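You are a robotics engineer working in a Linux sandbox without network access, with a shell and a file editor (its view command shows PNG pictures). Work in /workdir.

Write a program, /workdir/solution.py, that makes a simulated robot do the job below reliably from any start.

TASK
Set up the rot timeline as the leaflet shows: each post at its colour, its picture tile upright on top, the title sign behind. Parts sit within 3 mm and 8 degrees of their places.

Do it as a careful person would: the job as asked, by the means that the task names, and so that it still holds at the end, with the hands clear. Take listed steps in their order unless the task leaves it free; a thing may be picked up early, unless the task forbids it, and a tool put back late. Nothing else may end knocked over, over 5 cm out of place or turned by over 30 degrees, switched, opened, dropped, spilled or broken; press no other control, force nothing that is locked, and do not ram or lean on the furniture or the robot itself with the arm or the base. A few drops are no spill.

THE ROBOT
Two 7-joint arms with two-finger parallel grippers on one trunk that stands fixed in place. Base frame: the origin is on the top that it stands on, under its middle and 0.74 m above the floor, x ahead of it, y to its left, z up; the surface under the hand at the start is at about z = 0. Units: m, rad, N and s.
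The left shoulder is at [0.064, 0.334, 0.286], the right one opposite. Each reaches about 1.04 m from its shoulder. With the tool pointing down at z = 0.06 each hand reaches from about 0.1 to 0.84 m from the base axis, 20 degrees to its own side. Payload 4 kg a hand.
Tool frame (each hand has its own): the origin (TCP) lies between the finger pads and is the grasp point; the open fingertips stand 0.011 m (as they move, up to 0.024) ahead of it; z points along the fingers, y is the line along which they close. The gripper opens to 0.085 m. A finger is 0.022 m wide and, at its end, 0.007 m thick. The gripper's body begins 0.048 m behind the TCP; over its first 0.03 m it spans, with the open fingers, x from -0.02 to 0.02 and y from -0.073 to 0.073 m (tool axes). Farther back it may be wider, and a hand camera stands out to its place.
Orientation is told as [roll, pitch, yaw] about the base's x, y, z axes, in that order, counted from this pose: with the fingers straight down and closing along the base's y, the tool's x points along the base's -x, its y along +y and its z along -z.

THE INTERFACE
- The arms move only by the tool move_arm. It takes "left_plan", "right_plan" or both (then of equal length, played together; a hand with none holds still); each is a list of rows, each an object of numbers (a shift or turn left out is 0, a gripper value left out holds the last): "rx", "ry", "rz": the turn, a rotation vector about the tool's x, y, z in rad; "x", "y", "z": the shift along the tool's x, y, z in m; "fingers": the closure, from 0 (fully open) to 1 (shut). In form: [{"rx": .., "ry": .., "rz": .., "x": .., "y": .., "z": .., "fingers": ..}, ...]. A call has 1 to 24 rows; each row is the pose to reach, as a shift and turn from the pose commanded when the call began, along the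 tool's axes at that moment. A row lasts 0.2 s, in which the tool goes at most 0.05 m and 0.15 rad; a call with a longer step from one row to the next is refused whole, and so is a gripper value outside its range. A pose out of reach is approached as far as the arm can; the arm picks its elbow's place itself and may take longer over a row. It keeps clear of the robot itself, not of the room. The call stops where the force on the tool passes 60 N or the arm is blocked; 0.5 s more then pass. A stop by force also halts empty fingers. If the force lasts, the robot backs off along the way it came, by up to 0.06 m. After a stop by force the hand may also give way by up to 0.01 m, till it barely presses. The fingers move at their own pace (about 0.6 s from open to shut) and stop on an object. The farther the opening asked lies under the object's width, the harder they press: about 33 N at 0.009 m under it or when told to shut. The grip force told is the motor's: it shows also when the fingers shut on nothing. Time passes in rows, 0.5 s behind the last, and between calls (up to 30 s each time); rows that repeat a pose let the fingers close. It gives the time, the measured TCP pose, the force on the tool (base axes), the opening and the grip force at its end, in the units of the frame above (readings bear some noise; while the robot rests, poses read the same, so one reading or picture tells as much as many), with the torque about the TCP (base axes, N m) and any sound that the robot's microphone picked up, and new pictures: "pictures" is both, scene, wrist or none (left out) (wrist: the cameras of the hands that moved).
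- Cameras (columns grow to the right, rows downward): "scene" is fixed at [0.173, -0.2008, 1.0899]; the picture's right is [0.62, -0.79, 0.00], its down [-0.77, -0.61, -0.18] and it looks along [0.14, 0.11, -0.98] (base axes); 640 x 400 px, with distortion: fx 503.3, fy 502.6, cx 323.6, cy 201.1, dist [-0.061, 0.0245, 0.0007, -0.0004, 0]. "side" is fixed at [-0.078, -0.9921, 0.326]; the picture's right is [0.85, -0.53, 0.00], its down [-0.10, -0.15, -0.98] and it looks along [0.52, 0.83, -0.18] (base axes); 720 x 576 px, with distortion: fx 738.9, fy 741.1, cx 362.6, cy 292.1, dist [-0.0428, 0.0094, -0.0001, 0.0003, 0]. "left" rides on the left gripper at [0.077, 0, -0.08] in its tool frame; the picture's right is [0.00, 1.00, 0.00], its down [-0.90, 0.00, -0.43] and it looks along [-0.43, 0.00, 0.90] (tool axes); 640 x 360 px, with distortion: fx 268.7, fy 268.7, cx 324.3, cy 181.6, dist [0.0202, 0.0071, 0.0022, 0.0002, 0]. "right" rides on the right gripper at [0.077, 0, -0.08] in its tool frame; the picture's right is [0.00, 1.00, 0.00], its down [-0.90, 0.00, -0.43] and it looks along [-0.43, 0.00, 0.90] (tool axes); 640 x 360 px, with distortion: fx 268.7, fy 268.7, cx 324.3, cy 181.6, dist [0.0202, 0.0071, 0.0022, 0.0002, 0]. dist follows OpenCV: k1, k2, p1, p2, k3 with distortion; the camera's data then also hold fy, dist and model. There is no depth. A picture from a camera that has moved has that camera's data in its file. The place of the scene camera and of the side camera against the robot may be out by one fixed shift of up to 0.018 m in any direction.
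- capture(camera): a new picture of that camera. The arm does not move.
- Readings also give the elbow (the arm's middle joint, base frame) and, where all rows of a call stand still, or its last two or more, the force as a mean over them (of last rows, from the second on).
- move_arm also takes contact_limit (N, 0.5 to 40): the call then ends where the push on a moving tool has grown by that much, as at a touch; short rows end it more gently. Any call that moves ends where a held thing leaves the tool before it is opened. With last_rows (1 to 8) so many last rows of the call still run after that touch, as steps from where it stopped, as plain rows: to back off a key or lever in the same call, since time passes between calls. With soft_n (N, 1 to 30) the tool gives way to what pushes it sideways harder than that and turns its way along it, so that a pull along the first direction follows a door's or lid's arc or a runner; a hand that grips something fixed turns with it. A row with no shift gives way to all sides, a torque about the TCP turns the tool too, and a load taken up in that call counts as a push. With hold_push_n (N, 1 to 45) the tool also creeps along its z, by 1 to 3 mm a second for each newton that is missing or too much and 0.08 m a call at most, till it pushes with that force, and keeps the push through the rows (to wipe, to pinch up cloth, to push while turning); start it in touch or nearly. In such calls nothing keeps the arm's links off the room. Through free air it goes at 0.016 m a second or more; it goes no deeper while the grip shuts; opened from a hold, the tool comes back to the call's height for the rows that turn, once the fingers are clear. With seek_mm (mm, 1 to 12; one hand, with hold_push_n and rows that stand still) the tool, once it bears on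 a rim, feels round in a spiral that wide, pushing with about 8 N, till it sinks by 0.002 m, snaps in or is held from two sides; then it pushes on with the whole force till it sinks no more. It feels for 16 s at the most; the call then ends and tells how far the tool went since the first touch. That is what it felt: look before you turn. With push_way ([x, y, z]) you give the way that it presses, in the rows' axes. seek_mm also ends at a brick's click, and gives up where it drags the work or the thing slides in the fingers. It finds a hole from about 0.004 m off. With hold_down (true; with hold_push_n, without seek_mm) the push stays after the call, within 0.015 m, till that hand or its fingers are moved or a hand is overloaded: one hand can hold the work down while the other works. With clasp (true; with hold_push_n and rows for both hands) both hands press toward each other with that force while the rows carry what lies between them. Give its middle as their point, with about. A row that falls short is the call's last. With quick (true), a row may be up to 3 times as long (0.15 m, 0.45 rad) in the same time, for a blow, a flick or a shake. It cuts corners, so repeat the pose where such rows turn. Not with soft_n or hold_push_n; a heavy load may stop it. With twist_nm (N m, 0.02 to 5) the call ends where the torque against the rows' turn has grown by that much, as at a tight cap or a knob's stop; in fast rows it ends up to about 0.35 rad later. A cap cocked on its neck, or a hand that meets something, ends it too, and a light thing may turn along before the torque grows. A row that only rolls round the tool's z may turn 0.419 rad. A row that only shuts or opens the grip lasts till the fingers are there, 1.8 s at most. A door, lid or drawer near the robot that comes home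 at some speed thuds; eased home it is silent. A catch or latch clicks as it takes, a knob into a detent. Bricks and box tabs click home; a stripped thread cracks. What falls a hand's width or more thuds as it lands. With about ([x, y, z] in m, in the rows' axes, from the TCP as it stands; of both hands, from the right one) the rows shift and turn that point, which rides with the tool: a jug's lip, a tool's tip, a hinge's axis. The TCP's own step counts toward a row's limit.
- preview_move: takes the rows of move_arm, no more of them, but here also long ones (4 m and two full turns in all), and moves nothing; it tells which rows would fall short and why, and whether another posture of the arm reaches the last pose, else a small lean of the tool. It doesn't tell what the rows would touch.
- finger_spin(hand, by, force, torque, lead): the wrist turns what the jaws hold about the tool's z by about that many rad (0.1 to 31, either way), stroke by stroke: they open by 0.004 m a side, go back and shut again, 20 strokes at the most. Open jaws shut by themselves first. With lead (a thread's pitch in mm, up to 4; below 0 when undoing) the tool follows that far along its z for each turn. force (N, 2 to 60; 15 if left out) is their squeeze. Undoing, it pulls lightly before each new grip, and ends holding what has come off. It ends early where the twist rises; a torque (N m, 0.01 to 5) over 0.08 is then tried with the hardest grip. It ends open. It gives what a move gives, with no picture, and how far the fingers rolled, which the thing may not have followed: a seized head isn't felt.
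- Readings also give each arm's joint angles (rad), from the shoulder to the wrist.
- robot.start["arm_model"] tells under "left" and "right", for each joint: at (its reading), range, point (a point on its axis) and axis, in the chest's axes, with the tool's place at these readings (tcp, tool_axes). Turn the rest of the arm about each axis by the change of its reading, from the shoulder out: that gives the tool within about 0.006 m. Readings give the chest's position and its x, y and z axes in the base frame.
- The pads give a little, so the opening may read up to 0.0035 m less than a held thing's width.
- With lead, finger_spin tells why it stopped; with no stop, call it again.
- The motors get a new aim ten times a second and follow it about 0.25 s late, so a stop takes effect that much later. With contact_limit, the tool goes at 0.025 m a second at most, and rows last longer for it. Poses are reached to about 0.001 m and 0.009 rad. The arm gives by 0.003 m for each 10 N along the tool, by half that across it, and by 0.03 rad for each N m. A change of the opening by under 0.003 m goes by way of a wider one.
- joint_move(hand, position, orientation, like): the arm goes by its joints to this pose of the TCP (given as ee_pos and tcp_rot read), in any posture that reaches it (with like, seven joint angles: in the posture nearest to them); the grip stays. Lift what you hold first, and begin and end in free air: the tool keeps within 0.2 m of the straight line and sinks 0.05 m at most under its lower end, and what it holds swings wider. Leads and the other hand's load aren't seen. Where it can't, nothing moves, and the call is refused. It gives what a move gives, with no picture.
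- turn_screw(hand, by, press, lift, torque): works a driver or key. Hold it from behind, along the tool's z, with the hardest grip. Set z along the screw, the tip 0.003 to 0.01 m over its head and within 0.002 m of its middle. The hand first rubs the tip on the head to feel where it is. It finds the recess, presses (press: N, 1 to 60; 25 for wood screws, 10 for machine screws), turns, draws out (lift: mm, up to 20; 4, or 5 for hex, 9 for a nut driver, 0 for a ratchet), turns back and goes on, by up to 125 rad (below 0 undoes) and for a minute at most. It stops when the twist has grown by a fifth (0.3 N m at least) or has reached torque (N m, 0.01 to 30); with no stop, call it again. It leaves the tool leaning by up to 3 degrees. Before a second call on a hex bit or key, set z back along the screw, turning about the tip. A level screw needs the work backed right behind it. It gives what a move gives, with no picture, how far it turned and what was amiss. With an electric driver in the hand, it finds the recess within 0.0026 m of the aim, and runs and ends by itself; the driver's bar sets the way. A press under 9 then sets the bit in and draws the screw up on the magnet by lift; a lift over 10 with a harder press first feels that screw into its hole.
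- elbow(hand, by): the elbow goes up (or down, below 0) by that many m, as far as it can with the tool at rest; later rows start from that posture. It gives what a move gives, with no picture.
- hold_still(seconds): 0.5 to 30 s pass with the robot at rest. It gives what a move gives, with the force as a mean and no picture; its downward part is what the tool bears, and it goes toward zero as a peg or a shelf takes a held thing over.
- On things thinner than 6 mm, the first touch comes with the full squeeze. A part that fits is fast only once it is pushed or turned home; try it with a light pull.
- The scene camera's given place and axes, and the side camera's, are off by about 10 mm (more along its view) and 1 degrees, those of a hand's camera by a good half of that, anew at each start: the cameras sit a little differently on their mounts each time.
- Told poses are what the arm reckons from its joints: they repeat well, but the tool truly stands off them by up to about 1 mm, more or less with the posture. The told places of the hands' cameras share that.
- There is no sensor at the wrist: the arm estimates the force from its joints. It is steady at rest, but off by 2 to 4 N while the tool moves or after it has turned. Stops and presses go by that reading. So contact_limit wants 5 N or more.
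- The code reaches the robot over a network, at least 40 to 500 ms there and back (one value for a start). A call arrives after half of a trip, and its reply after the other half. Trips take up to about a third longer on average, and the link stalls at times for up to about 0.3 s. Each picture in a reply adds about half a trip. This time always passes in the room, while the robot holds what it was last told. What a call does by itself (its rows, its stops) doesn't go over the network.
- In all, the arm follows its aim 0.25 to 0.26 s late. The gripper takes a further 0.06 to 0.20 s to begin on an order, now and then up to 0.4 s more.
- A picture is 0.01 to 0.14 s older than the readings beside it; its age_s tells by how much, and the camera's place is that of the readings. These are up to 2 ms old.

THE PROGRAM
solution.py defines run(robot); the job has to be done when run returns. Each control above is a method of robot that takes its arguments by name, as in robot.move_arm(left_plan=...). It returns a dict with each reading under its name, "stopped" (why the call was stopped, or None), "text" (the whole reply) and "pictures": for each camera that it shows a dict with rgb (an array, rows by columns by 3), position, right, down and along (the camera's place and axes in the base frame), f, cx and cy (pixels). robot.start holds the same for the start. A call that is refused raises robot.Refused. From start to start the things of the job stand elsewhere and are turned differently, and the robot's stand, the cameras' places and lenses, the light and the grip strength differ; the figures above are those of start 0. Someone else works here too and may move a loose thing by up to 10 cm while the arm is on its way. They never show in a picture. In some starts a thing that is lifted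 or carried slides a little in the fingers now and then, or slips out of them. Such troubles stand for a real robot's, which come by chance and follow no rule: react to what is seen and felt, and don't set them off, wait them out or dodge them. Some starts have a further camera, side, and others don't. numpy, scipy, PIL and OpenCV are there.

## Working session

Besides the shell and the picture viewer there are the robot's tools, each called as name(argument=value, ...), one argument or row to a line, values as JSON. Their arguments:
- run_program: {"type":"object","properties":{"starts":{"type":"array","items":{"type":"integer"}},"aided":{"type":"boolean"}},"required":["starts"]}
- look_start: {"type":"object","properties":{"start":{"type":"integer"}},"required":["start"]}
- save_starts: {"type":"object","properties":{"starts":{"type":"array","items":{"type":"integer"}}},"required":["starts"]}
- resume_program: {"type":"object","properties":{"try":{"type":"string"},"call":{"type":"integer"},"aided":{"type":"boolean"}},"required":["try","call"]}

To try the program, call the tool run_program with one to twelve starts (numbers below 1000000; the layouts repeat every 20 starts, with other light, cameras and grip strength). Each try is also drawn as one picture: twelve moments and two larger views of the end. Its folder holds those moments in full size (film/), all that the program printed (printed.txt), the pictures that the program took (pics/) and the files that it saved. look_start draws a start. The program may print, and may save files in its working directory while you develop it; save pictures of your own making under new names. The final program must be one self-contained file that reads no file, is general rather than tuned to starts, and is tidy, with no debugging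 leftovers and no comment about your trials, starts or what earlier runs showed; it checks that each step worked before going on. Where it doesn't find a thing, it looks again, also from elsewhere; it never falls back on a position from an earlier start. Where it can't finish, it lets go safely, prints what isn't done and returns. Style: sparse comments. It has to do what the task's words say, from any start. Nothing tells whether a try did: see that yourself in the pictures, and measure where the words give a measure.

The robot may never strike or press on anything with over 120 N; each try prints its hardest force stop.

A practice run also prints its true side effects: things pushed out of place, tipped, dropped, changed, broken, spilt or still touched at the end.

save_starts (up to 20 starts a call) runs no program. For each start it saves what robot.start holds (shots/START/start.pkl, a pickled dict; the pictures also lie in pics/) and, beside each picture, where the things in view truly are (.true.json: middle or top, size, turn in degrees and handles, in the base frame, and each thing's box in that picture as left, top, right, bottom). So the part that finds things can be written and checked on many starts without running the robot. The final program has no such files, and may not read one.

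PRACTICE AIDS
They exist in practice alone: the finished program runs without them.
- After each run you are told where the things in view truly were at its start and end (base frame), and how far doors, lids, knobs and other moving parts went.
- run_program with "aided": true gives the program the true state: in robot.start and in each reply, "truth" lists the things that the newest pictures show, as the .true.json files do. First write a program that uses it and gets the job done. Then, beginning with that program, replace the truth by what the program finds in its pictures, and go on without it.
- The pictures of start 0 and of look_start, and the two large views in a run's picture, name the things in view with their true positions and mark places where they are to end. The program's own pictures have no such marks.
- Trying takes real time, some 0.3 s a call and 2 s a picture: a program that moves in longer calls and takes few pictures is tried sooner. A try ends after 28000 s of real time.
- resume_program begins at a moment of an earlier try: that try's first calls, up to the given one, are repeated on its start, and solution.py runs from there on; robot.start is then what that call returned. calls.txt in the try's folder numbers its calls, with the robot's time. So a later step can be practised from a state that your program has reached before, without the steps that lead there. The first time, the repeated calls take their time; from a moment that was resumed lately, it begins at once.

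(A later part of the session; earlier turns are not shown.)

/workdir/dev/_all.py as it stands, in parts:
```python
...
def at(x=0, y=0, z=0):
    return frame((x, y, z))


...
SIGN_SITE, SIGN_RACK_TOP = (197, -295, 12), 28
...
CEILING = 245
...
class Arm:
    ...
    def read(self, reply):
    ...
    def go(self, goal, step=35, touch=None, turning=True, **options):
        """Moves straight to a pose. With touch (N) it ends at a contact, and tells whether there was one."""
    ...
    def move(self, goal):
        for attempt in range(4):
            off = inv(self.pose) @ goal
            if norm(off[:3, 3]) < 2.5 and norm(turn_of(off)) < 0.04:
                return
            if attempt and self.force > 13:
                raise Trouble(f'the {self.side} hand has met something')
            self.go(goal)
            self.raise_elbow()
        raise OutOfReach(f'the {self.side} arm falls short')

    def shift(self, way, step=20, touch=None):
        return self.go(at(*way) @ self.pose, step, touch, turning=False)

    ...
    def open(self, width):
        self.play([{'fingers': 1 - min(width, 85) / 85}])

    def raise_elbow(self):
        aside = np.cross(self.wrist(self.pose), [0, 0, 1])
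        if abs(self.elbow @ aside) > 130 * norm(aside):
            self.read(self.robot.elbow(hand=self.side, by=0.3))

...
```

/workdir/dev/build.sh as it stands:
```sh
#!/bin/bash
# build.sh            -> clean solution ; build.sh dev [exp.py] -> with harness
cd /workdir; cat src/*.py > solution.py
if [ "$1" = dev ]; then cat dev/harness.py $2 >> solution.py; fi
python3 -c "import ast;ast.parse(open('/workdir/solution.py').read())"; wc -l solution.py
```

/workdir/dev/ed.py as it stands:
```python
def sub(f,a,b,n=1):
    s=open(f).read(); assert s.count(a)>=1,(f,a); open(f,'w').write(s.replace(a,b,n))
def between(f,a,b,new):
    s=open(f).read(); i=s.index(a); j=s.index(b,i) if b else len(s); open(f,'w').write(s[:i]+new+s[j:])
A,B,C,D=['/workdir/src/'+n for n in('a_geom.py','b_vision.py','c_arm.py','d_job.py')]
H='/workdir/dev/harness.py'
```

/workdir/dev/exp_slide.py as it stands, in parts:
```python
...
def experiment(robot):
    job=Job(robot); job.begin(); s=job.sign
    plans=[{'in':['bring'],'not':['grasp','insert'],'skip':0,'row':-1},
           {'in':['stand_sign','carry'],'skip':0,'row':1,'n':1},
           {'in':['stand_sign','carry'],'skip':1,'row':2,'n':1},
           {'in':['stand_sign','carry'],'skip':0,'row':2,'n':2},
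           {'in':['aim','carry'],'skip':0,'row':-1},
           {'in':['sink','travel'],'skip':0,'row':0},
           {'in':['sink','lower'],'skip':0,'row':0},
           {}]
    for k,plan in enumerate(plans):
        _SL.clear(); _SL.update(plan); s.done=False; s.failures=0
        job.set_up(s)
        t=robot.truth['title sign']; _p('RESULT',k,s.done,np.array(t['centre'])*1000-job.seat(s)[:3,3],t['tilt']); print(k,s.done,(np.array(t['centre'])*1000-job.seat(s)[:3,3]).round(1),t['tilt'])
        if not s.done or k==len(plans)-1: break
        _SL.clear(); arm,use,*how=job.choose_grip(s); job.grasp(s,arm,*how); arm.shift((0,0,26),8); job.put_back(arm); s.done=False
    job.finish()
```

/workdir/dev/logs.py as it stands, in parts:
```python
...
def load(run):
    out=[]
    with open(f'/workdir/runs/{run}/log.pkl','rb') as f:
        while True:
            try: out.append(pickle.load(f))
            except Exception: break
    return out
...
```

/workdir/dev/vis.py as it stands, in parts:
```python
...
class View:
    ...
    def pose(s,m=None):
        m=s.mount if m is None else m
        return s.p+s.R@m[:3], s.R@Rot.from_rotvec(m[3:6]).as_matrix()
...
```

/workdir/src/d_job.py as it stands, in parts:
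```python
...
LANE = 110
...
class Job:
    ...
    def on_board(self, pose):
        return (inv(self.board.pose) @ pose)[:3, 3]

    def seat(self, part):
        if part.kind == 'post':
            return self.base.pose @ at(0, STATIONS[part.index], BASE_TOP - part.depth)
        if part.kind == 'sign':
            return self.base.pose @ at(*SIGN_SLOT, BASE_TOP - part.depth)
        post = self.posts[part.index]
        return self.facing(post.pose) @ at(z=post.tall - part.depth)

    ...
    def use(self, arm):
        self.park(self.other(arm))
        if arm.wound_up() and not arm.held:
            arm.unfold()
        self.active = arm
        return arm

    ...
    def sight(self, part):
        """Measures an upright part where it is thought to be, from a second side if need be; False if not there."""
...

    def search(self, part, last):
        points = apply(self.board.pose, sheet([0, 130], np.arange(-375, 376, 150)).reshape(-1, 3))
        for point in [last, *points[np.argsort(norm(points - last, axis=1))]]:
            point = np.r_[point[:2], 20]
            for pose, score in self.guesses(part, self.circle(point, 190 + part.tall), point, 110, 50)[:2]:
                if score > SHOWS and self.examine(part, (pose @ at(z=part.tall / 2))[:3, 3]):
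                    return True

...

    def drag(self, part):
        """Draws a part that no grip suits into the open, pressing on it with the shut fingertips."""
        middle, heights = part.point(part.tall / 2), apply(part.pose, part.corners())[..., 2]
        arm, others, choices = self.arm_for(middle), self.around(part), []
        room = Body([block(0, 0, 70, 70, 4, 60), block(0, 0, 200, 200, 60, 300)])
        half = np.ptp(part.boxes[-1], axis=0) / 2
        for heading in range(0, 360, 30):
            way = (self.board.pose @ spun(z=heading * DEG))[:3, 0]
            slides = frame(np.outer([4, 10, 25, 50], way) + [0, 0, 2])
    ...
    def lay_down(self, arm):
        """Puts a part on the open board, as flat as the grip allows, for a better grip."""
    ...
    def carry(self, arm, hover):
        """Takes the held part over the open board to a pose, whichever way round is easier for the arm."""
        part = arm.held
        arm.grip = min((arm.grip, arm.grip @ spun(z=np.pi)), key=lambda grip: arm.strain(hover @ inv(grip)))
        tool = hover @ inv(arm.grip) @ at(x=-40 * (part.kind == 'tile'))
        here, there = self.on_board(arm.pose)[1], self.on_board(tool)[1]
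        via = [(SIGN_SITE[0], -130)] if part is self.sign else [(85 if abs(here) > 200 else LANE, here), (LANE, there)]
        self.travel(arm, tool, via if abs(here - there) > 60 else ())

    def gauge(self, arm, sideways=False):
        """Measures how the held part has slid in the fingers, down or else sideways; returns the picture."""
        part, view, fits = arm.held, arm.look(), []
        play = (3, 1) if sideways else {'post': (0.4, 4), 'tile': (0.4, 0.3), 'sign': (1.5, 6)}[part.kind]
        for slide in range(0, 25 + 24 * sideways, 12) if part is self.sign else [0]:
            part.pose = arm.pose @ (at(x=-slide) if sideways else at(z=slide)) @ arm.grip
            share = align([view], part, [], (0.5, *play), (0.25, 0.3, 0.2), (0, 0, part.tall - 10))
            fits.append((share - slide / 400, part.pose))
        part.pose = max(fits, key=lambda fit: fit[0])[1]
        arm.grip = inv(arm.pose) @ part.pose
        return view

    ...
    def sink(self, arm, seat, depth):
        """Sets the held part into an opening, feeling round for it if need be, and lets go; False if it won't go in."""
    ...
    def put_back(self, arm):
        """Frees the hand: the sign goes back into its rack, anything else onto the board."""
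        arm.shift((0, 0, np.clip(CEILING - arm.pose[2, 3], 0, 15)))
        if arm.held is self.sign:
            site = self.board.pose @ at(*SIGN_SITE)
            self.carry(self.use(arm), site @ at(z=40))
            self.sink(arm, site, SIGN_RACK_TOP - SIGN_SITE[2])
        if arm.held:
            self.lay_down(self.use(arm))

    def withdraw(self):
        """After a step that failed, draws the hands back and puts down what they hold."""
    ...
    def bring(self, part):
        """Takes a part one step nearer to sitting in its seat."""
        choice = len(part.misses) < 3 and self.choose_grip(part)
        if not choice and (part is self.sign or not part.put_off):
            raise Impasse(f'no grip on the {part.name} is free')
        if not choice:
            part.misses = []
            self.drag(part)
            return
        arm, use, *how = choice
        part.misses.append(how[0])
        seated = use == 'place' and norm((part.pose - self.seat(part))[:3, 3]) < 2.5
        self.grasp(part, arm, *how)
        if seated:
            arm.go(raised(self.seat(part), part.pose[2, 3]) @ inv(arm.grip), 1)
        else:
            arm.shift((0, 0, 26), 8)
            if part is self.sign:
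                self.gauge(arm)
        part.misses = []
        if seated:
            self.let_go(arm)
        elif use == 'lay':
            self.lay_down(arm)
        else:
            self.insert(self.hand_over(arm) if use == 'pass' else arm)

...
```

```bash
cd /workdir && for r in 11 4; do echo "#### $r"; awk -F'[][ ]' '$2>=58 && $2<=150' runs/025_start$r/debug.txt | awk '/TROUBLE/{n++} n<1||m++<3' | sed 's/ q \[.*\] w/ w/' | cut -c1-150; done
```

```text
#### 11
[58 110]       open r 0 -> 2.8
[58 110] FORCED {'in': ['bring'], 'not': ['grasp', 'insert'], 'skip': -1, 'row': -1} 4
[61 114]       go r [ 437.3 -405.7  147.3] err [-0.4  0.6 -0. ] [-0. -0.  0.]  w 2.8
[62 114]    align title sign q 0.71 [-0.38  1.25 -1.43] [ 0.07 -0.01  0.08] true d=[  0.46  -1.08 -24.82] yaw -90.0 tilt 0
[62 114]    align title sign q 0.93 [ -0.34   0.1  -12.  ] [-0.41 -0.04 -0.02] true d=[ 0.39  0.44 -2.25] yaw -90.0 tilt 0
[62 114]    align title sign q 0.92 [-0.29 -0.45 -2.29] [-0.28 -0.03 -0.05] true d=[0.36 0.85 0.05] yaw -90.0 tilt 0
[62 114] == insert right title sign
[62 114] == stand_sign right 
[63 116]       go r [ 436.9 -405.1  171.3] err [-0.3  0.1  0. ] [-0. -2. -0.]  w 2.8
[64 117]       go r [ 436.4 -240.   171.3] err [0.6 0.4 0. ] [ 1.  8. -3.]  w 2.8
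[65 120]       go r [317.1  -6.1 171.3] err [-0.1 -0.3 -0.9] [-4. -3.  4.]  w 2.8
[66 125]       go r [317.   -6.4 112.6] err [ 0.6 -0.2 30.7] [ 1.  0. -0.] touch w 2.8
[67 126]       open r 6.2 -> 6.0
[68 129]       go r [317.6  -6.6 117. ] err [ 0.1 -0.2  0.2] [ 0.  0. -0.]  w 6.0
[69 130]       open r 0 -> 2.8
[70 130]    align title sign q 0.74 [-0.37  0.25 -0.05] [-0.03  0.02 -0.03] true d=[0.71 0.18 0.55] yaw -89.0 tilt 0
[70 130]    align title sign q 0.33 [-0.5   0.43  0.16] [0.01 0.02 0.09] true d=[ 0.66 11.96  0.4 ] yaw -89.0 tilt 0
[70 130]    align title sign q 0.48 [-0.45  0.28  0.05] [0.   0.12 0.13] true d=[ 0.51 24.11  0.57] yaw -89.0 tilt 0
[70 130]    align title sign q 0.41 [-0.47 -0.03  0.  ] [-0.    0.05  0.11] true d=[ 0.27 36.43  0.68] yaw -89.0 tilt 0
[70 130]    align title sign q 0.60 [-0.27 -6.42  0.27] [-0.08  0.12  0.05] true d=[-0.15 54.89  0.5 ] yaw -89.0 tilt 0
[71 132]       go r [317.6  -6.8 148. ] err [-0.7  0.   0.4] [-0. -0.  0.]  w 2.8
[72 133]       go r [296.2  -5.7 148.4] err [ 0.4  0.7 -0.8] [ 4.  1. -5.]  w 2.8
[73 133]    align title sign q 0.87 [ 0.13 -0.12 -0.55] [-0.06  0.07 -0.01] true d=[0.77 0.54 0.51] yaw -90.0 tilt 0
[73 133]    align title sign q 0.85 [ 0.17 -0.52 10.28] [ 0.05  0.09 -0.02] true d=[0.75 0.82 1.68] yaw -90.0 tilt 0
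[73 133]    align title sign q 0.70 [ 0.15 -1.89  4.87] [-0.18  0.02 -0.08] true d=[ 0.71  2.35 19.09] yaw -90.0 tilt 0
[73 133]    align base q 1.00 [ 0.31  0.13 -0.14] [ 0.    0.   -0.13] 
[74 135]       go r [296.6  -5.  150.5] err [ 0.3 -0.1  0.6] [-0. -1. -0.]  w 2.8
[75 136]       go r [272.4  -5.6 150.5] err [-0.4 -0.2 -0.3] [-7. -3. -3.]  w 2.8
[76 137]       go r [272.4  -5.6 147.5] err [ 0.   0.5 -0.5] [ 1. -1.  6.]  w 2.8
[77 138]       go r [272.4  -5.6 143.5] err [0.  0.4 0.2] [ 1.  9. -2.]  w 2.8
[78 140]       go r [272.4  -5.6 121.5] err [ 0.4  0.1 16. ] [ 2.  7. -3.] touch w 2.8
[78 140] sunk 2.0
[79 141]       go r [272.8  -5.5 157.5] err [-0.1 -0.2  0.2] [ 0. -0.  0.]  w 2.8
[80 142]       go r [264.7  -5.7 157.7] err [-0.2 -0.2  0.7] [ 0. -0.  2.]  w 2.8
[81 146]       go r [264.5  -5.9 134.4] err [0.4 0.7 4.8] [ 2. -0. -2.] touch w 2.8
[82 147]       go r [264.9  -5.2 151.2] err [-0.9 -0.4  0.2] [-0. -0.  0.]  w 2.8
[83 148]       go r [272.4  -5.6 147.2] err [ 0.2  0.1 -0.5] [ 1. -2. -1.]  w 2.8
[84 149]       go r [272.4  -5.6 143.2] err [ 0.7 -0.7 -0.2] [ 1. -0. -1.]  w 2.8
[85 153]       go r [272.4  -5.6 121.2] err [-0.2  0.5  4.5] [-5. -2. -1.] touch w 2.8
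[85 153] sunk 13.5
[86 154]       open r 6.2 -> 6.0
[88 157]       open r 15 -> 14.8
[89 159]       go r [271.8  -4.9 190.6] err [-0.2 -0.1  0.2] [ 1. -0. -0.]  w 14.8
[89 159] == sight title sign 
[90 160]       go r [271.6  -5.  240.9] err [ 0.2  0.  -0.1] [ 0. -0.  0.]  w 14.8
[91 161]       go r [332.  -44.1 240.9] err [ 0.8  0.  -0.4] [-2.  9. -3.]  w 14.8
[93 163]       go r [212.  -44.4 240.9] err [-0.7 -0.6 -0.5] [ 0. -9.  4.]  w 14.8
[94 163]    align title sign q 0.88 [-0.07  0.59  0.82] [ 0.36 -1.06 -0.05] true d=[ 0.18 -0.22 -0.16] yaw -90.0 tilt 1
[94 163]    rate [0.47]
[94 163] sight -> True
[94 163] sits True [-1.3   0.52  0.8 ]
[94 163] set_up -> None
[94 163] RESULT 0 True [-1.11  0.29 68.15] 1
[94 163] grip right place [269.95  -4.84 125.65] [ 0.02  0.   -1.  ] (3, 19)
[95 165]       open r 19 -> 18.8
[96 166]       go r [268.6  -4.9 240. ] err [0.1 0.2 0.2] [-2. -0.  1.]  w 18.8
[97 167]       go r [268.6  -4.9 190.6] err [-0.6  0.  -0.1] [-2. -0.  1.]  w 18.8
[98 171]       go r [269.9  -4.8 128.6] err [ 0.6  0.6 -0.1] [-2. -2.  1.]  w 18.8
[99 172]       go r [269.9  -4.8 125.6] err [ 0.6 -0.3  0.5] [ 8. -2. -8.]  w 18.8
[100 174]       open r 0 -> 3.2
[101 175]       go r [270.3  -5.2 152. ] err [-0.2  0.  -0.1] [0. 0. 0.]  w 2.8
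[101 175] == put_back right 
[102 176]       go r [270.1  -5.2 166.9] err [0.5 0.8 0.6] [ 2. -0. -0.]  w 2.8
[103 178]       go r [ 436.4 -240.   167.5] err [-1.  -0.5 -0.3] [-0.  3. -4.]  w 2.8
[104 180]       go r [ 436.8 -405.3  167.5] err [ 0.7 -0.9  0.5] [-7.  2.  4.]  w 2.8
[105 181]       go r [ 436.8 -405.3  161.3] err [0.8 1.  0.4] [ 5. -5. -1.]  w 2.8
[106 182]       go r [ 436.8 -405.3  148.3] err [-1.1  0.4 -0.9] [ 3. -2.  1.]  w 2.8
[107 183]       go r [ 436.8 -405.3  145.3] err [ 0.4 -0.8  0.4] [-3.  7. -1.]  w 2.8
[108 184]       go r [ 436.8 -405.3  141.3] err [0.2 0.3 0.1] [ 5. -4.  1.]  w 2.8
[109 188]       go r [ 436.8 -405.3  117.3] err [0.2 0.4 4.7] [ 4. -4.  1.] touch w 2.8
[109 188] sunk 15.3
[110 189]       open r 6.2 -> 6.0
[112 192]       open r 15 -> 15.2
[113 194]       go r [ 436.7 -405.6  186.9] err [0.2 0.1 0. ] [-0.  0.  0.]  w 15.2
[113 194] == set_up title sign 
[113 194] == sight title sign 
[114 195]       go r [ 436.9 -405.5  237. ] err [-0.9  0.2 -0.3] [-0.  0.  0.]  w 15.2
[115 196]       go r [ 377.  -444.4  237. ] err [ 0.2 -0.1  0.2] [ 0. -5. -1.]  w 15.2
[117 198]       go r [ 497.  -444.1  237.2] err [ 0.2  0.1 -1.1] [ 2.  5. -1.]  w 15.2
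[118 198]    align title sign q 0.80 [-1.26 -0.04  0.1 ] [ 0.03 -2.35 -0.39] true d=[ 0.65 -0.53  0.47] yaw -90.0 tilt 3
[118 198]    rate [0.32]
[118 198] sight -> True
[118 198] sits False [ 161.21 -399.18   -3.8 ]
[118 198] == bring title sign 
[118 198] grip right place [ 431.48 -404.65  120.99] [ 0.04  0.   -1.  ] (3, 19)
[119 200]       open r 19 -> 19.2
[120 202]       go r [ 428.6 -404.9  236.3] err [-0.5 -0.4  0.2] [-9.  0. -4.]  w 19.2
[121 204]       go r [ 428.6 -404.9  185.9] err [ 0.1 -0.1  0.2] [3. 3. 5.]  w 19.2
[122 208]       go r [ 431.3 -404.7  124. ] err [ 0.7 -0.3  0.3] [ 3. -2. -0.]  w 19.2
[123 209]       go r [ 431.5 -404.7  121. ] err [-0.9  0.3  0.4] [ 3. -2. -0.]  w 19.2
[124 210]       open r 0 -> 3.2
[125 212]       go r [ 431.1 -404.4  147.6] err [ 0.4  0.  -0.3] [ 0.  4. -1.]  w 2.8
[126 212]    align title sign q 0.79 [-0.56  1.37  4.14] [0.2  0.06 0.11] true d=[ 0.33 -2.08 -4.32] yaw -90.0 tilt 3
[126 212]    align title sign q 0.63 [-0.43  0.78  7.22] [0.03 0.16 0.1 ] true d=[-0.12 -1.38  4.58] yaw -90.0 tilt 3
[126 212]    align title sign q 0.57 [-0.4  -0.7   2.93] [-0.09  0.08  0.02] true d=[-0.98  0.11 20.86] yaw -90.0 tilt 3
[126 212] == insert right title sign
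[126 212] == stand_sign right 
[126 212] FORCED {'in': ['stand_sign', 'carry'], 'skip': -1, 'row': 1, 'n': 1} 5
[127 214] TROUBLE the title sign slipped out
[128 215]       go r [ 436.6 -239.3  197.1] err [-0.6 -0.5 -0.1] [ 3. -0.  0.]  w 0.0
[128 215] == find title sign 
#### 4
[58 103]       open r 0 -> 2.9
[58 103] FORCED {'in': ['bring'], 'not': ['grasp', 'insert'], 'skip': -1, 'row': -1} 4
[61 107]       go r [ 487.5 -304.5  147.2] err [-0.4 -0.8 -0.6] [-0. -2.  0.]  w 2.9
[62 107]    align title sign q 0.62 [0.03 3.04 0.24] [ 0.13  0.11 -0.04] true d=[ -0.04  -1.23 -25.45] yaw -90.0 tilt 0
[62 107]    align title sign q 0.81 [  0.29   2.36 -10.24] [-0.18  0.08 -0.02] true d=[-0.32 -0.12 -2.98] yaw -90.0 tilt 0
[62 107]    align title sign q 0.82 [ 0.41  1.7  -2.27] [-0.    0.12 -0.03] true d=[-0.4   0.38  1.05] yaw -90.0 tilt 0
[62 107] == insert right title sign
[62 107] == stand_sign right 
[63 109]       go r [ 487.1 -305.3  170.6] err [ 1.5  0.5 -0.5] [-0. -0. -0.]  w 2.9
[64 111]       go r [ 487.1 -140.4  170.6] err [-0.4 -0.1  0.4] [-1.  3.  3.]  w 2.9
[65 114]       go r [368.2  92.9 170.6] err [ 0.4 -0.4  0.5] [ 7. -3.  1.]  w 2.9
[66 120]       go r [368.6  92.5 111.1] err [ 0.9  0.3 32.3] [-2.  0.  0.] touch w 2.9
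[67 122]       open r 6.2 -> 6.7
[68 124]       go r [369.5  92.8 117. ] err [-0.6 -0.4  0.4] [-1.  1.  0.]  w 6.7
[69 125]       open r 0 -> 2.9
[70 125]    align title sign q 0.64 [ 0.2   2.16 -0.34] [-0.39  0.06 -0.2 ] true d=[-0.27  0.1   0.83] yaw -90.0 tilt 0
[70 125]    align title sign q 0.44 [0.12 0.22 0.29] [ 0.02  0.38 -0.05] true d=[ 0.14 13.64  0.3 ] yaw -90.0 tilt 0
[70 125]    align title sign q 0.57 [ 0.11 -7.74  0.29] [-0.11  0.41 -0.04] true d=[ 0.19 33.72  0.47] yaw -90.0 tilt 0
[70 125]    align title sign q 0.55 [ 0.11  3.81 -0.02] [ 0.05  0.41 -0.04] true d=[ 0.19 34.    0.78] yaw -90.0 tilt 0
[70 125]    align title sign q 0.43 [ 0.01  0.94 -0.15] [-0.01  0.34 -0.03] true d=[ 0.21 48.94  1.03] yaw -90.0 tilt 0
[71 127]       go r [369.   92.4 148.7] err [ 0.1  0.4 -0.5] [-1.  0.  0.]  w 2.9
[72 128]       go r [347.3  92.4 149. ] err [0.  0.2 0.2] [ 1. -4. -2.]  w 2.9
[73 128]    align title sign q 0.75 [-0.46 -0.44 -0.49] [-0.02  0.16  0.01] true d=[-0.04  0.36  0.82] yaw -90.0 tilt 0
[73 128]    align title sign q 0.77 [-0.44 -1.04  9.13] [ 0.13  0.13 -0.03] true d=[-0.11  0.71  3.2 ] yaw -90.0 tilt 0
[73 128]    align title sign q 0.59 [-0.44 -1.7   2.07] [-0.12  0.06 -0.08] true d=[-0.26  1.52 22.26] yaw -90.0 tilt 0
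[73 128]    align base q 1.00 [ 0.02 -0.27  0.39] [-0.01 -0.01  0.08] 
[74 130]       go r [347.3  92.6 151.9] err [-0.3 -0.2 -0.5] [0. 2. 0.]  w 2.9
[75 131]       go r [323.8  92.7 151.9] err [-0.3  0.   0.6] [-0.  3. -3.]  w 2.9
[76 132]       go r [323.8  92.7 148.9] err [ 1.   0.3 -0.6] [-0. -1.  4.]  w 2.9
[77 132]       go r [323.8  92.7 144.9] err [-0.8 -0.1  0.3] [-1.  1.  2.]  w 2.9
[78 136]       go r [323.8  92.7 122.9] err [-0.2  0.1  2.5] [-0.  4. -0.]  w 2.9
[78 136] sunk 15.5
[79 138]       open r 6.2 -> 6.4
[81 141]       open r 15 -> 15.1
[82 142]       go r [323.8  92.2 190.3] err [-0.3 -0.2 -1.7] [-6. -5. -0.]  w 15.1
[82 142] == sight title sign 
[83 144]       go r [323.5  92.  241.4] err [ 0.3  0.3 -0.7] [ 0. -0. -0.]  w 15.1
[84 145]       go r [383.3  55.1 241.4] err [ 0.6 -0.5 -0.3] [ 2.  5. -2.]  w 15.1
[86 147]       go r [263.3  55.3 241.4] err [-0.6  0.1  0.4] [ 2. -4. -2.]  w 15.1
[87 147]    align title sign q 0.95 [ 0.89  0.14 -0.07] [-0.29  1.16  0.09] true d=[-0.26  0.74  0.2 ] yaw -90.0 tilt 1
[87 147]    rate [0.65]
[87 147] sight -> True
[87 147] sits True [ 1.79  0.59 -0.09]
[87 147] set_up -> None
[87 147] RESULT 0 True [ 1.52  1.34 67.61] 1
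[87 147] grip right place [326.26  95.48 125.29] [-0.02 -0.01 -1.  ] (3, 19)
[88 149]       open r 19 -> 19.1
[89 151]       go r [327.8  95.8 241.6] err [-0.5  0.1 -1.2] [-3.  1.  6.]  w 19.1
[90 152]       go r [327.8  95.8 190.3] err [0.7 0.4 0.9] [-2. -1. -3.]  w 19.1
[91 156]       go r [326.3  95.5 128.3] err [-0.3 -0.5 -0.4] [-2. -1. -3.]  w 19.1
[92 157]       go r [326.3  95.5 125.3] err [0.  0.5 1. ] [ 4. -0.  4.]  w 19.1
[93 158]       open r 0 -> 2.9
[94 160]       go r [326.4  96.  151.9] err [ 0.1 -0.1  0.1] [ 2. -5.  2.]  w 2.9
[94 160] == put_back right 
[95 160]       go r [326.5  95.9 167. ] err [-0.1 -0.2 -0.1] [-1.  1. -0.]  w 2.9
[96 163] TROUBLE the title sign slipped out
```

View /workdir/runs/025_start11/film.png

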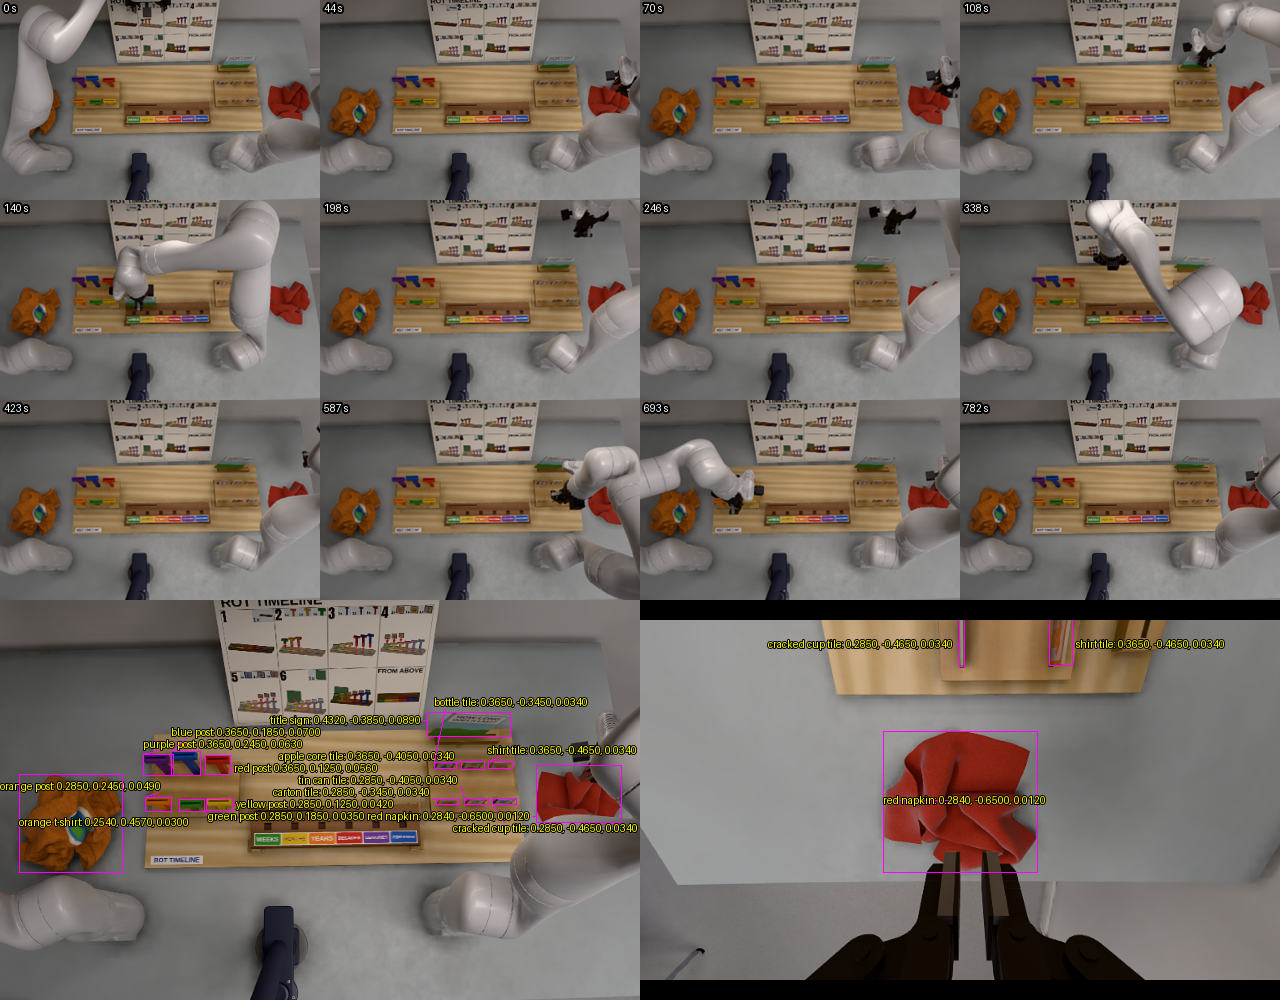

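```bash
cd /workdir && awk -F'[][ ]' '$2>=126 && $2<=215' runs/025_start11/debug.txt | grep -v " go " | cut -c1-170 | head -60; cd dev && python3 - <<'E'
from logs import *
for run,rng in (('025_start4',range(93,97)),('025_start11',range(125,129))):
  L=load(run)
  for i in rng:
    n,kw,r=L[i]
    print(i,n,r.get('time_s'),{k[:5]:(len(v) if isinstance(v,list) else v) for k,v in kw.items()},np.array(r.get('right_ee_pos',[0]))*1000,r.get('right_force'),r.get('right_opening'),(r.get('stopped') or ''),r.get('sound'))
E
```

```text
[126 212]    align title sign q 0.79 [-0.56  1.37  4.14] [0.2  0.06 0.11] true d=[ 0.33 -2.08 -4.32] yaw -90.0 tilt 3
[126 212]    align title sign q 0.63 [-0.43  0.78  7.22] [0.03 0.16 0.1 ] true d=[-0.12 -1.38  4.58] yaw -90.0 tilt 3
[126 212]    align title sign q 0.57 [-0.4  -0.7   2.93] [-0.09  0.08  0.02] true d=[-0.98  0.11 20.86] yaw -90.0 tilt 3
[126 212] == insert right title sign
[126 212] == stand_sign right 
[126 212] FORCED {'in': ['stand_sign', 'carry'], 'skip': -1, 'row': 1, 'n': 1} 5
[127 214] TROUBLE the title sign slipped out
[128 215] == find title sign 
[128 215] == follow_kit 
[131 220]    spot 0.99 [ 290. -118.]
[132 223]       open r 10 -> 10.0
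[141 235]    guess 0.98 [ 390. -392.   63.] up [-0.97  0.11  0.21] n [-0.    0.88 -0.48]
[141 235]    guess 0.96 [ 396. -338.   64.] up [-0.9   0.35  0.27] n [-0.3  -0.93  0.2 ]
[141 235]    guess 0.95 [ 487. -395.   65.] up [ 0.99 -0.08 -0.15] n [-0.01  0.87 -0.49]
[141 235]    guess 0.89 [ 387. -388.   54.] up [-0.99 -0.05  0.13] n [-0.14  0.13 -0.98]
[141 235]    guess 0.89 [ 390. -385.   37.] up [-0.98 -0.02 -0.17] n [ 0.18 -0.11 -0.98]
[141 235]    guess 0.88 [ 401. -367.  107.] up [-0.97  0.12  0.22] n [ 0.   -0.88  0.47]
[141 235]    guess 0.85 [ 401. -376.   79.] up [-0.65  0.07  0.76] n [-0.76 -0.1  -0.64]
[141 235]    guess 0.72 [ 467. -358.   72.] up [0.62 0.14 0.77] n [ 0.78 -0.05 -0.62]
[141 235] == examine title sign  
[142 239]       open r 10 -> 10.0
[151 252]    guess 0.88 [ 415. -389.  102.] up [-0.41 -0.2   0.89] n [ 0.91 -0.09  0.41]
[151 252]    guess 0.85 [ 436. -386.  116.] up [ 0.07 -0.18  0.98] n [-1.   -0.03  0.06]
[151 252]    guess 0.8 [ 418. -372.  107.] up [-0.34  0.    0.94] n [0.94 0.02 0.34]
[151 252]    guess 0.8 [ 435. -394.  110.] up [ 0.06 -0.25  0.97] n [-1.   -0.01  0.06]
[151 252]    guess 0.8 [ 431. -373.   96.] up [ 0.07 -0.03  1.  ] n [ 1.    0.02 -0.07]
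[151 252]    guess 0.79 [ 433. -393.  106.] up [ 0.06 -0.32  0.95] n [-1.    0.    0.06]
[151 252]    guess 0.75 [ 414. -364.   80.] up [-0.43  0.26  0.87] n [-0.9  -0.14 -0.4 ]
[151 252]    guess 0.7 [ 358. -336.   82.] up [-0.53 -0.11 -0.84] n [ 0.84 -0.21 -0.5 ]
[151 252]    align title sign q 0.33 [ 1.94 -0.42 -1.13] [-8.25 12.64  3.31] true d=[ 14.77   4.49 -12.84] yaw -89.0 tilt 11
[151 252]    align title sign q 0.35 [-0.29  2.   -1.24] [-2.88 -0.14  0.45] true d=[ 14.83   2.41 -11.71] yaw -89.0 tilt 11
[151 252]    align title sign q 0.40 [ 3.5  -0.52 -2.16] [ 4.24 -3.92  1.61] true d=[ -0.61   0.48 -25.21] yaw -89.0 tilt 11
[151 252]    align title sign q 0.38 [ 0.04  0.07 -0.05] [0.23 0.01 0.  ] true d=[ -0.57   0.55 -25.16] yaw -89.0 tilt 11
[151 252]    align title sign q 0.36 [-2.48 -3.65 -3.71] [-0.06  8.12  0.09] true d=[ 14.53  -9.28 -13.59] yaw -89.0 tilt 11
[151 252]    align title sign q 0.34 [-0.32 -0.42 -0.63] [ 0.14 -0.19  0.05] true d=[ 14.71  -8.85 -12.91] yaw -89.0 tilt 11
[151 252]    align title sign q 0.35 [ 2.4  -4.86  0.66] [ 8.19 -3.66  1.51] true d=[ -0.29   4.08 -23.07] yaw -89.0 tilt 11
[151 252]    align title sign q 0.34 [0.08 0.07 0.06] [ 0.07 -0.11  0.22] true d=[ -0.22   4.17 -23.14] yaw -89.0 tilt 11
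[151 252]    align title sign q 0.43 [ 4.21 -2.97  2.41] [-0.76 -5.14  0.28] true d=[-3.27 -9.41 -9.09] yaw -89.0 tilt 11
[151 252]    align title sign q 0.44 [-0.03  0.12  0.04] [-0.16 -0.04 -0.03] true d=[-3.23 -9.53 -9.14] yaw -89.0 tilt 11
[151 252]    align title sign q 0.37 [ 3.73 -0.01  0.  ] [ 9.2  -4.2   1.26] true d=[  2.79   7.53 -17.62] yaw -89.0 tilt 11
[151 252]    align title sign q 0.39 [ 0.07  0.68 -0.27] [-0.46 -0.05  0.  ] true d=[  2.88   8.16 -17.25] yaw -89.0 tilt 11
[151 252]    align title sign q 0.32 [ 0.15 -1.34  0.96] [  2.27  -0.04 -10.84] true d=[ 73.89 -50.24   7.96] yaw -89.0 tilt 11
[151 252]    align title sign q 0.32 [-0.04 -0.23  0.06] [ 0.12 -0.03 -0.11] true d=[ 73.96 -50.47   8.01] yaw -89.0 tilt 11
[151 252] examine -> False
[151 252] == examine title sign  
[152 259]       open r 10 -> 10.0
[161 273]    guess 0.96 [ 408. -392.   95.] up [-0.57 -0.21  0.8 ] n [ 0.82 -0.16  0.54]
[161 273]    guess 0.94 [ 409. -385.   96.] up [-0.54 -0.14  0.83] n [ 0.84 -0.07  0.53]
[161 273]    guess 0.91 [ 412. -379.  105.] up [-0.48 -0.09  0.87] n [ 0.88 -0.02  0.48]
[161 273]    guess 0.84 [ 441. -392.  112.] up [ 0.17 -0.23  0.96] n [ 0.98  0.09 -0.16]
[161 273]    guess 0.83 [ 410. -350.   87.] up [-0.52  0.32  0.79] n [0.85 0.22 0.47]
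[161 273]    guess 0.81 [ 394. -373.   21.] up [-0.9   0.02 -0.43] n [ 0.43  0.08 -0.9 ]
[161 273]    guess 0.81 [ 394. -373.   22.] up [-0.91  0.01 -0.42] n [ 0.42  0.07 -0.9 ]
[161 273]    guess 0.78 [ 459. -378.   75.] up [0.44 0.02 0.9 ] n [ 0.9   0.   -0.44]
[161 273]    align title sign q 0.34 [ 5.03 -2.93  0.91] [-1.66 -0.44  2.05] true d=[20.44 10.82 -8.36] yaw -89.0 tilt 11
[161 273]    align title sign q 0.32 [ 0.23 -1.01 -0.51] [-1.43  0.22  0.32] true d=[19.96 11.75 -7.86] yaw -89.0 tilt 11
[161 273]    align title sign q 0.30 [-0.62 -4.46  5.17] [ 2.35  1.29 -6.72] true d=[26.39  5.29 -9.85] yaw -89.0 tilt 11
[161 273]    align title sign q 0.27 [-0.54  1.04 -0.41] [1.06 1.03 0.51] true d=[26.58  4.11 -9.5 ] yaw -89.0 tilt 11
[161 273]    align title sign q 0.31 [-1.95 -0.19  0.73] [-2.38 12.53  0.68] true d=[ 21.7   -5.69 -15.89] yaw -89.0 tilt 11
[161 273]    align title sign q 0.30 [-0.51 -0.09 -0.41] [-0.17 -0.47 -0.17] true d=[ 22.08  -5.62 -15.35] yaw -89.0 tilt 11
93 move_arm 158.1 {'right': 1} [326.4  96.  125.9] [-2.2, -1.4, 0.3] 0.0029  None
94 move_arm 159.6 {'right': 4} [326.5  95.9 152. ] [-0.5, 0.4, -0.6] 0.0029  None
95 move_arm 160.5 {'right': 1} [326.4  95.7 166.9] [-0.4, -0.8, -1.1] 0.0029  None
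96 move_arm 163.3 {'right': 9} [ 482.5 -135.3  166.4] [0.1, -1.5, 0.0] 0.0 stopped in row 9 (right hand): the held thing left the tool; the commanded pose is now the measured one None
125 move_arm 211.5 {'right': 4} [ 431.5 -404.4  147.3] [-0.2, -0.5, 0.1] 0.0028  None
126 capture None {'camer': 'right'} [0] None None  None
127 move_arm 213.7 {'right': 5} [ 436.7 -239.6  147.1] [-0.4, -1.4, 1.1] 0.0  None
128 move_arm 215.2 {'right': 3} [ 436.  -239.8  197. ] [-0.9, -1.0, 0.1] 0.0  None
```

```bash
cd /workdir/dev && python3 - <<'E'
from ed import *
sub(D,"""        play = (3, 1) if sideways else {'post': (0.4, 4), 'tile': (0.4, 0.3), 'sign': (1.5, 6)}[part.kind]
        for slide in range(0, 25 + 24 * sideways, 12) if part is self.sign else [0]:
""","""        for slide in range(0, 25 + 24 * sideways, 12) if part is self.sign else [0]:
            play = (3, 1) if sideways else {'post': (0.4, 4), 'tile': (0.4, 0.3), 'sign': (1.5, 2 + slide / 4)}[part.kind]
""")
sub(D,"""            arm.shift((0, 0, 26), 8)
            if part is self.sign:
                self.gauge(arm)
        part.misses = []""","""            self.lift(arm)
        part.misses = []""")
sub(D,"""    def drag(self, part):""","""    def lift(self, arm):
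        \"\"\"Lifts the held part out. The sign also feels its way aside, and goes higher if its foot still catches.\"\"\"
        aside = 30 * np.sign(LANE - self.on_board(arm.pose)[0]) * self.board.pose[:3, 0]
        for _ in range(3):
            arm.shift((0, 0, 26), 8)
            above = arm.pose
            if arm.held is not self.sign or not arm.shift(aside, 3, touch=7):
                return
            arm.go(above)

    def drag(self, part):""")
sub(D,"via = [(SIGN_SITE[0], -130)] if part","via = [(165, -130)] if part")
sub(D,"""        arm.shift((0, 0, np.clip(CEILING - arm.pose[2, 3], 0, 15)))
        if arm.held is self.sign:
            site = self.board.pose @ at(*SIGN_SITE)
            self.carry(self.use(arm), site @ at(z=40))
            self.sink(arm, site, SIGN_RACK_TOP - SIGN_SITE[2])
        if arm.held:
            self.lay_down(self.use(arm))
""","""        if arm.held is self.sign:
            site = self.board.pose @ at(*SIGN_SITE)
            self.carry(self.use(arm), site @ at(z=27))
            self.sink(arm, site, SIGN_RACK_TOP - SIGN_SITE[2])
        if arm.held:
            arm.shift((0, 0, np.clip(CEILING - arm.pose[2, 3], 0, 15)))
            self.lay_down(self.use(arm))
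""")
sub(D,"""    def search(self, part, last):
""","""    def search(self, part, last):
        for part.pose in (self.board.pose @ at(*SIGN_SITE), self.seat(part)) if part is self.sign else ():
            if self.sight(part):
                return True
""")
sub(C,"""            self.go(goal)
            self.raise_elbow()""","""            self.go(goal, 20 if self.held and self.held.kind == 'sign' else 35)
            self.raise_elbow()""")
s=open('exp_slide.py').read()
i=s.index("    plans=["); j=s.index("    for k,plan")
s=s[:i]+"""    plans=[{'in':['lift'],'skip':0,'row':-1},
           {'in':['lift'],'skip':0,'row':1,'n':1},
           {'in':['lift'],'skip':1,'row':2,'n':1},
           {'in':['stand_sign','carry'],'skip':0,'row':1,'n':1},
           {'in':['stand_sign','carry'],'skip':1,'row':2,'n':1},
           {'in':['aim','carry'],'skip':0,'row':-1},
           {'in':['sink','travel'],'skip':0,'row':0},
           {'in':['sink','lower'],'skip':0,'row':0},
           {}]
"""+s[j:]
s=s.replace("arm.shift((0,0,26),8); job.put_back(arm); s.done=False","job.lift(arm); job.put_back(arm); s.done=False; s.lost=k==1")
open('exp_slide.py','w').write(s)
E
cd .. && dev/build.sh dev dev/exp_slide.py
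```

```text
1499 solution.py
```

run_program(
  starts=[202,11,4],
  aided=true,
)

```text
start 202: the program ran to its end; ended at 1015 s after 591 calls; force stops 0; side effects: none; picture: runs/026_start202/film.png
truly, at the start (base frame, m): green post middle [0.335, 0.385, 0.035], turned -90.0 degrees; apple core tile middle [0.415, -0.205, 0.034], turned -90.0 degrees; yellow post middle [0.335, 0.325, 0.042], turned -90.0 degrees; carton tile middle [0.335, -0.145, 0.034], turned -90.0 degrees; orange post middle [0.335, 0.445, 0.049], turned -90.0 degrees; shirt tile middle [0.415, -0.265, 0.034], turned -90.0 degrees; red post middle [0.415, 0.325, 0.056], turned -90.0 degrees; tin can tile middle [0.335, -0.205, 0.034], turned -90.0 degrees; purple post middle [0.415, 0.445, 0.063], turned -90.0 degrees; bottle tile middle [0.415, -0.145, 0.034], turned -90.0 degrees; blue post middle [0.415, 0.385, 0.07], turned -90.0 degrees; cracked cup tile middle [0.335, -0.265, 0.034], turned -90.0 degrees; title sign middle [0.487, -0.205, 0.08], turned -90.0 degrees; timeline leaflet middle [0.625, 0.09, 0.133], turned -90.0 degrees; timeline board middle [0.36, 0.09, 0.014], turned -90.0 degrees; timeline base middle [0.29, 0.09, 0.019], turned -90.0 degrees
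truly, at the end (base frame, m): green post middle [0.335, 0.385, 0.035], turned -90.0 degrees; apple core tile middle [0.415, -0.205, 0.034], turned -90.0 degrees; yellow post middle [0.335, 0.325, 0.042], turned -90.0 degrees; carton tile middle [0.335, -0.145, 0.034], turned -90.0 degrees; orange post middle [0.335, 0.445, 0.049], turned -90.0 degrees; shirt tile middle [0.415, -0.265, 0.034], turned -90.0 degrees; red post middle [0.415, 0.325, 0.056], turned -90.0 degrees; tin can tile middle [0.335, -0.205, 0.034], turned -90.0 degrees; purple post middle [0.415, 0.445, 0.063], turned -90.0 degrees; bottle tile middle [0.415, -0.145, 0.034], turned -90.0 degrees; blue post middle [0.415, 0.385, 0.07], turned -90.0 degrees; cracked cup tile middle [0.335, -0.265, 0.034], turned -90.0 degrees; title sign middle [0.458, 0.137, 0.01], turned -91.0 degrees; orange t-shirt middle [0.304, 0.657, 0.03], its own corners (two of the hem, then the upper outer ends) [[0.336, 0.668, 0.009], [0.31, 0.675, 0.001], [0.245, 0.743, 0.001], [0.331, 0.557, 0.002]], the middle of its top edge [0.26, 0.64, 0.002], 22% lying open; red napkin middle [0.334, -0.45, 0.012], its own corners [[0.366, -0.476, 0.001], [0.322, -0.524, 0.021], [0.282, -0.486, 0.012], [0.41, -0.369, 0.001]], 33% lying open
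0 True [-0.5  0.5 68.1] 0
1 True [-0.6  0.7 68. ] 0
2 True [-1.2  0.5 68.2] 0
the title sign slipped out
the title sign is not to be found
3 False [133.8 -57.5  -5.8] 90
cpu 101 calls 591 time 1014.7

start 11: the program ran to its end; ended at 1058 s after 648 calls; force stops 0; side effects: none; picture: runs/026_start11/film.png
truly, at the start (base frame, m): green post middle [0.285, 0.185, 0.035], turned -90.0 degrees; apple core tile middle [0.365, -0.405, 0.034], turned -90.0 degrees; yellow post middle [0.285, 0.125, 0.042], turned -90.0 degrees; carton tile middle [0.285, -0.345, 0.034], turned -90.0 degrees; orange post middle [0.285, 0.245, 0.049], turned -90.0 degrees; shirt tile middle [0.365, -0.465, 0.034], turned -90.0 degrees; red post middle [0.365, 0.125, 0.056], turned -90.0 degrees; tin can tile middle [0.285, -0.405, 0.034], turned -90.0 degrees; purple post middle [0.365, 0.245, 0.063], turned -90.0 degrees; bottle tile middle [0.365, -0.345, 0.034], turned -90.0 degrees; blue post middle [0.365, 0.185, 0.07], turned -90.0 degrees; cracked cup tile middle [0.285, -0.465, 0.034], turned -90.0 degrees; title sign middle [0.437, -0.405, 0.08], turned -90.0 degrees; timeline leaflet middle [0.575, -0.1, 0.133], turned -89.0 degrees; red napkin middle [0.284, -0.65, 0.012], its own corners [[0.315, -0.677, 0.001], [0.271, -0.724, 0.021], [0.232, -0.686, 0.012], [0.359, -0.57, 0.001]], 33% lying open; timeline board middle [0.31, -0.11, 0.014], turned -90.0 degrees
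truly, at the end (base frame, m): green post middle [0.285, 0.185, 0.035], turned -90.0 degrees; apple core tile middle [0.365, -0.405, 0.034], turned -90.0 degrees; yellow post middle [0.285, 0.125, 0.042], turned -90.0 degrees; carton tile middle [0.285, -0.345, 0.034], turned -90.0 degrees; orange post middle [0.285, 0.245, 0.049], turned -90.0 degrees; shirt tile middle [0.365, -0.465, 0.034], turned -90.0 degrees; red post middle [0.365, 0.125, 0.056], turned -90.0 degrees; tin can tile middle [0.285, -0.405, 0.034], turned -90.0 degrees; purple post middle [0.365, 0.245, 0.063], turned -90.0 degrees; bottle tile middle [0.365, -0.345, 0.034], turned -90.0 degrees; blue post middle [0.365, 0.185, 0.07], turned -90.0 degrees; cracked cup tile middle [0.285, -0.465, 0.034], turned -90.0 degrees; title sign middle [0.272, -0.005, 0.084], turned -90.0 degrees; orange t-shirt middle [0.254, 0.457, 0.03], its own corners (two of the hem, then the upper outer ends) [[0.286, 0.468, 0.009], [0.26, 0.475, 0.001], [0.196, 0.543, 0.001], [0.281, 0.357, 0.002]], the middle of its top edge [0.21, 0.44, 0.002], 22% lying open; red napkin middle [0.284, -0.65, 0.012], its own corners [[0.315, -0.677, 0.001], [0.271, -0.724, 0.021], [0.232, -0.686, 0.012], [0.359, -0.57, 0.001]], 33% lying open
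0 True [-1.   0.1 68. ] 1
1 True [ 0.9  1.2 67.9] 0
2 True [-0.6  1.2 67.8] 1
3 True [ 1.4 -0.2 67.9] 0
4 True [-0.4  0.1 67.9] 1
5 True [-1.4  0.7 68. ] 1
6 True [-1.  -0.3 68. ] 2
7 True [-0.9 -0.2 68. ] 1
8 True [ 1.1  0.7 68. ] 0
cpu 28 calls 648 time 1057.5

start 4: the program ran to its end; ended at 637 s after 370 calls; force stops 0; side effects: none; picture: runs/026_start4/film.png
truly, at the start (base frame, m): green post middle [0.335, 0.285, 0.035], turned -90.0 degrees; apple core tile middle [0.415, -0.305, 0.034], turned -90.0 degrees; yellow post middle [0.335, 0.225, 0.042], turned -90.0 degrees; carton tile middle [0.335, -0.245, 0.034], turned -90.0 degrees; orange post middle [0.335, 0.345, 0.049], turned -90.0 degrees; shirt tile middle [0.415, -0.365, 0.034], turned -90.0 degrees; red post middle [0.415, 0.225, 0.056], turned -90.0 degrees; tin can tile middle [0.335, -0.305, 0.034], turned -90.0 degrees; purple post middle [0.415, 0.345, 0.063], turned -90.0 degrees; bottle tile middle [0.415, -0.245, 0.034], turned -90.0 degrees; blue post middle [0.415, 0.285, 0.07], turned -90.0 degrees; cracked cup tile middle [0.335, -0.365, 0.034], turned -90.0 degrees; title sign middle [0.487, -0.305, 0.08], turned -90.0 degrees; timeline board middle [0.36, -0.01, 0.014], turned -90.0 degrees; timeline leaflet middle [0.629, -0.051, 0.133], turned -90.0 degrees; timeline base middle [0.29, -0.01, 0.019], turned -90.0 degrees
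truly, at the end (base frame, m): green post middle [0.335, 0.285, 0.035], turned -90.0 degrees; apple core tile middle [0.415, -0.305, 0.034], turned -90.0 degrees; yellow post middle [0.335, 0.225, 0.042], turned -90.0 degrees; carton tile middle [0.335, -0.245, 0.034], turned -90.0 degrees; orange post middle [0.335, 0.345, 0.049], turned -90.0 degrees; shirt tile middle [0.415, -0.365, 0.034], turned -90.0 degrees; red post middle [0.415, 0.225, 0.056], turned -90.0 degrees; tin can tile middle [0.335, -0.305, 0.034], turned -90.0 degrees; purple post middle [0.415, 0.345, 0.063], turned -90.0 degrees; bottle tile middle [0.415, -0.245, 0.034], turned -90.0 degrees; blue post middle [0.415, 0.285, 0.07], turned -90.0 degrees; cracked cup tile middle [0.335, -0.365, 0.034], turned -90.0 degrees; title sign middle [0.417, -0.002, 0.01], turned 179.0 degrees; orange t-shirt middle [0.304, 0.557, 0.03], its own corners (two of the hem, then the upper outer ends) [[0.336, 0.568, 0.009], [0.31, 0.575, 0.001], [0.246, 0.643, 0.001], [0.331, 0.457, 0.002]], the middle of its top edge [0.26, 0.54, 0.002], 22% lying open; red napkin middle [0.334, -0.55, 0.012], its own corners [[0.365, -0.577, 0.001], [0.321, -0.624, 0.021], [0.282, -0.586, 0.012], [0.409, -0.47, 0.001]], 33% lying open
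0 True [ 1.6  0.4 67.8] 1
1 True [-1.9  0.5 67.2] 1
2 True [ 1.   0.1 67.2] 1
no grip on the title sign is free
3 False [ 93.  -96.9  -6.8] 90
cpu 38 calls 370 time 636.5
```

```bash
cd /workdir && for r in 202 4; do echo "#### $r"; awk '/RESULT 2/{s=1} s&&/FORCED/{p=1} p&&/== find/{exit} p' runs/026_start$r/debug.txt | sed 's/ q \[.*\] w/ w/' | cut -c1-150 | head -70; done
```

```text
#### 202
[265 429] FORCED {'in': ['stand_sign', 'carry'], 'skip': -1, 'row': 1, 'n': 1} 9
[266 430] TROUBLE the title sign slipped out
[267 432]       go r [ 457.7 -158.4  197.6] err [-0.4 -0.4  0.5] [2. 0. 0.]  w 2.8
#### 4
```

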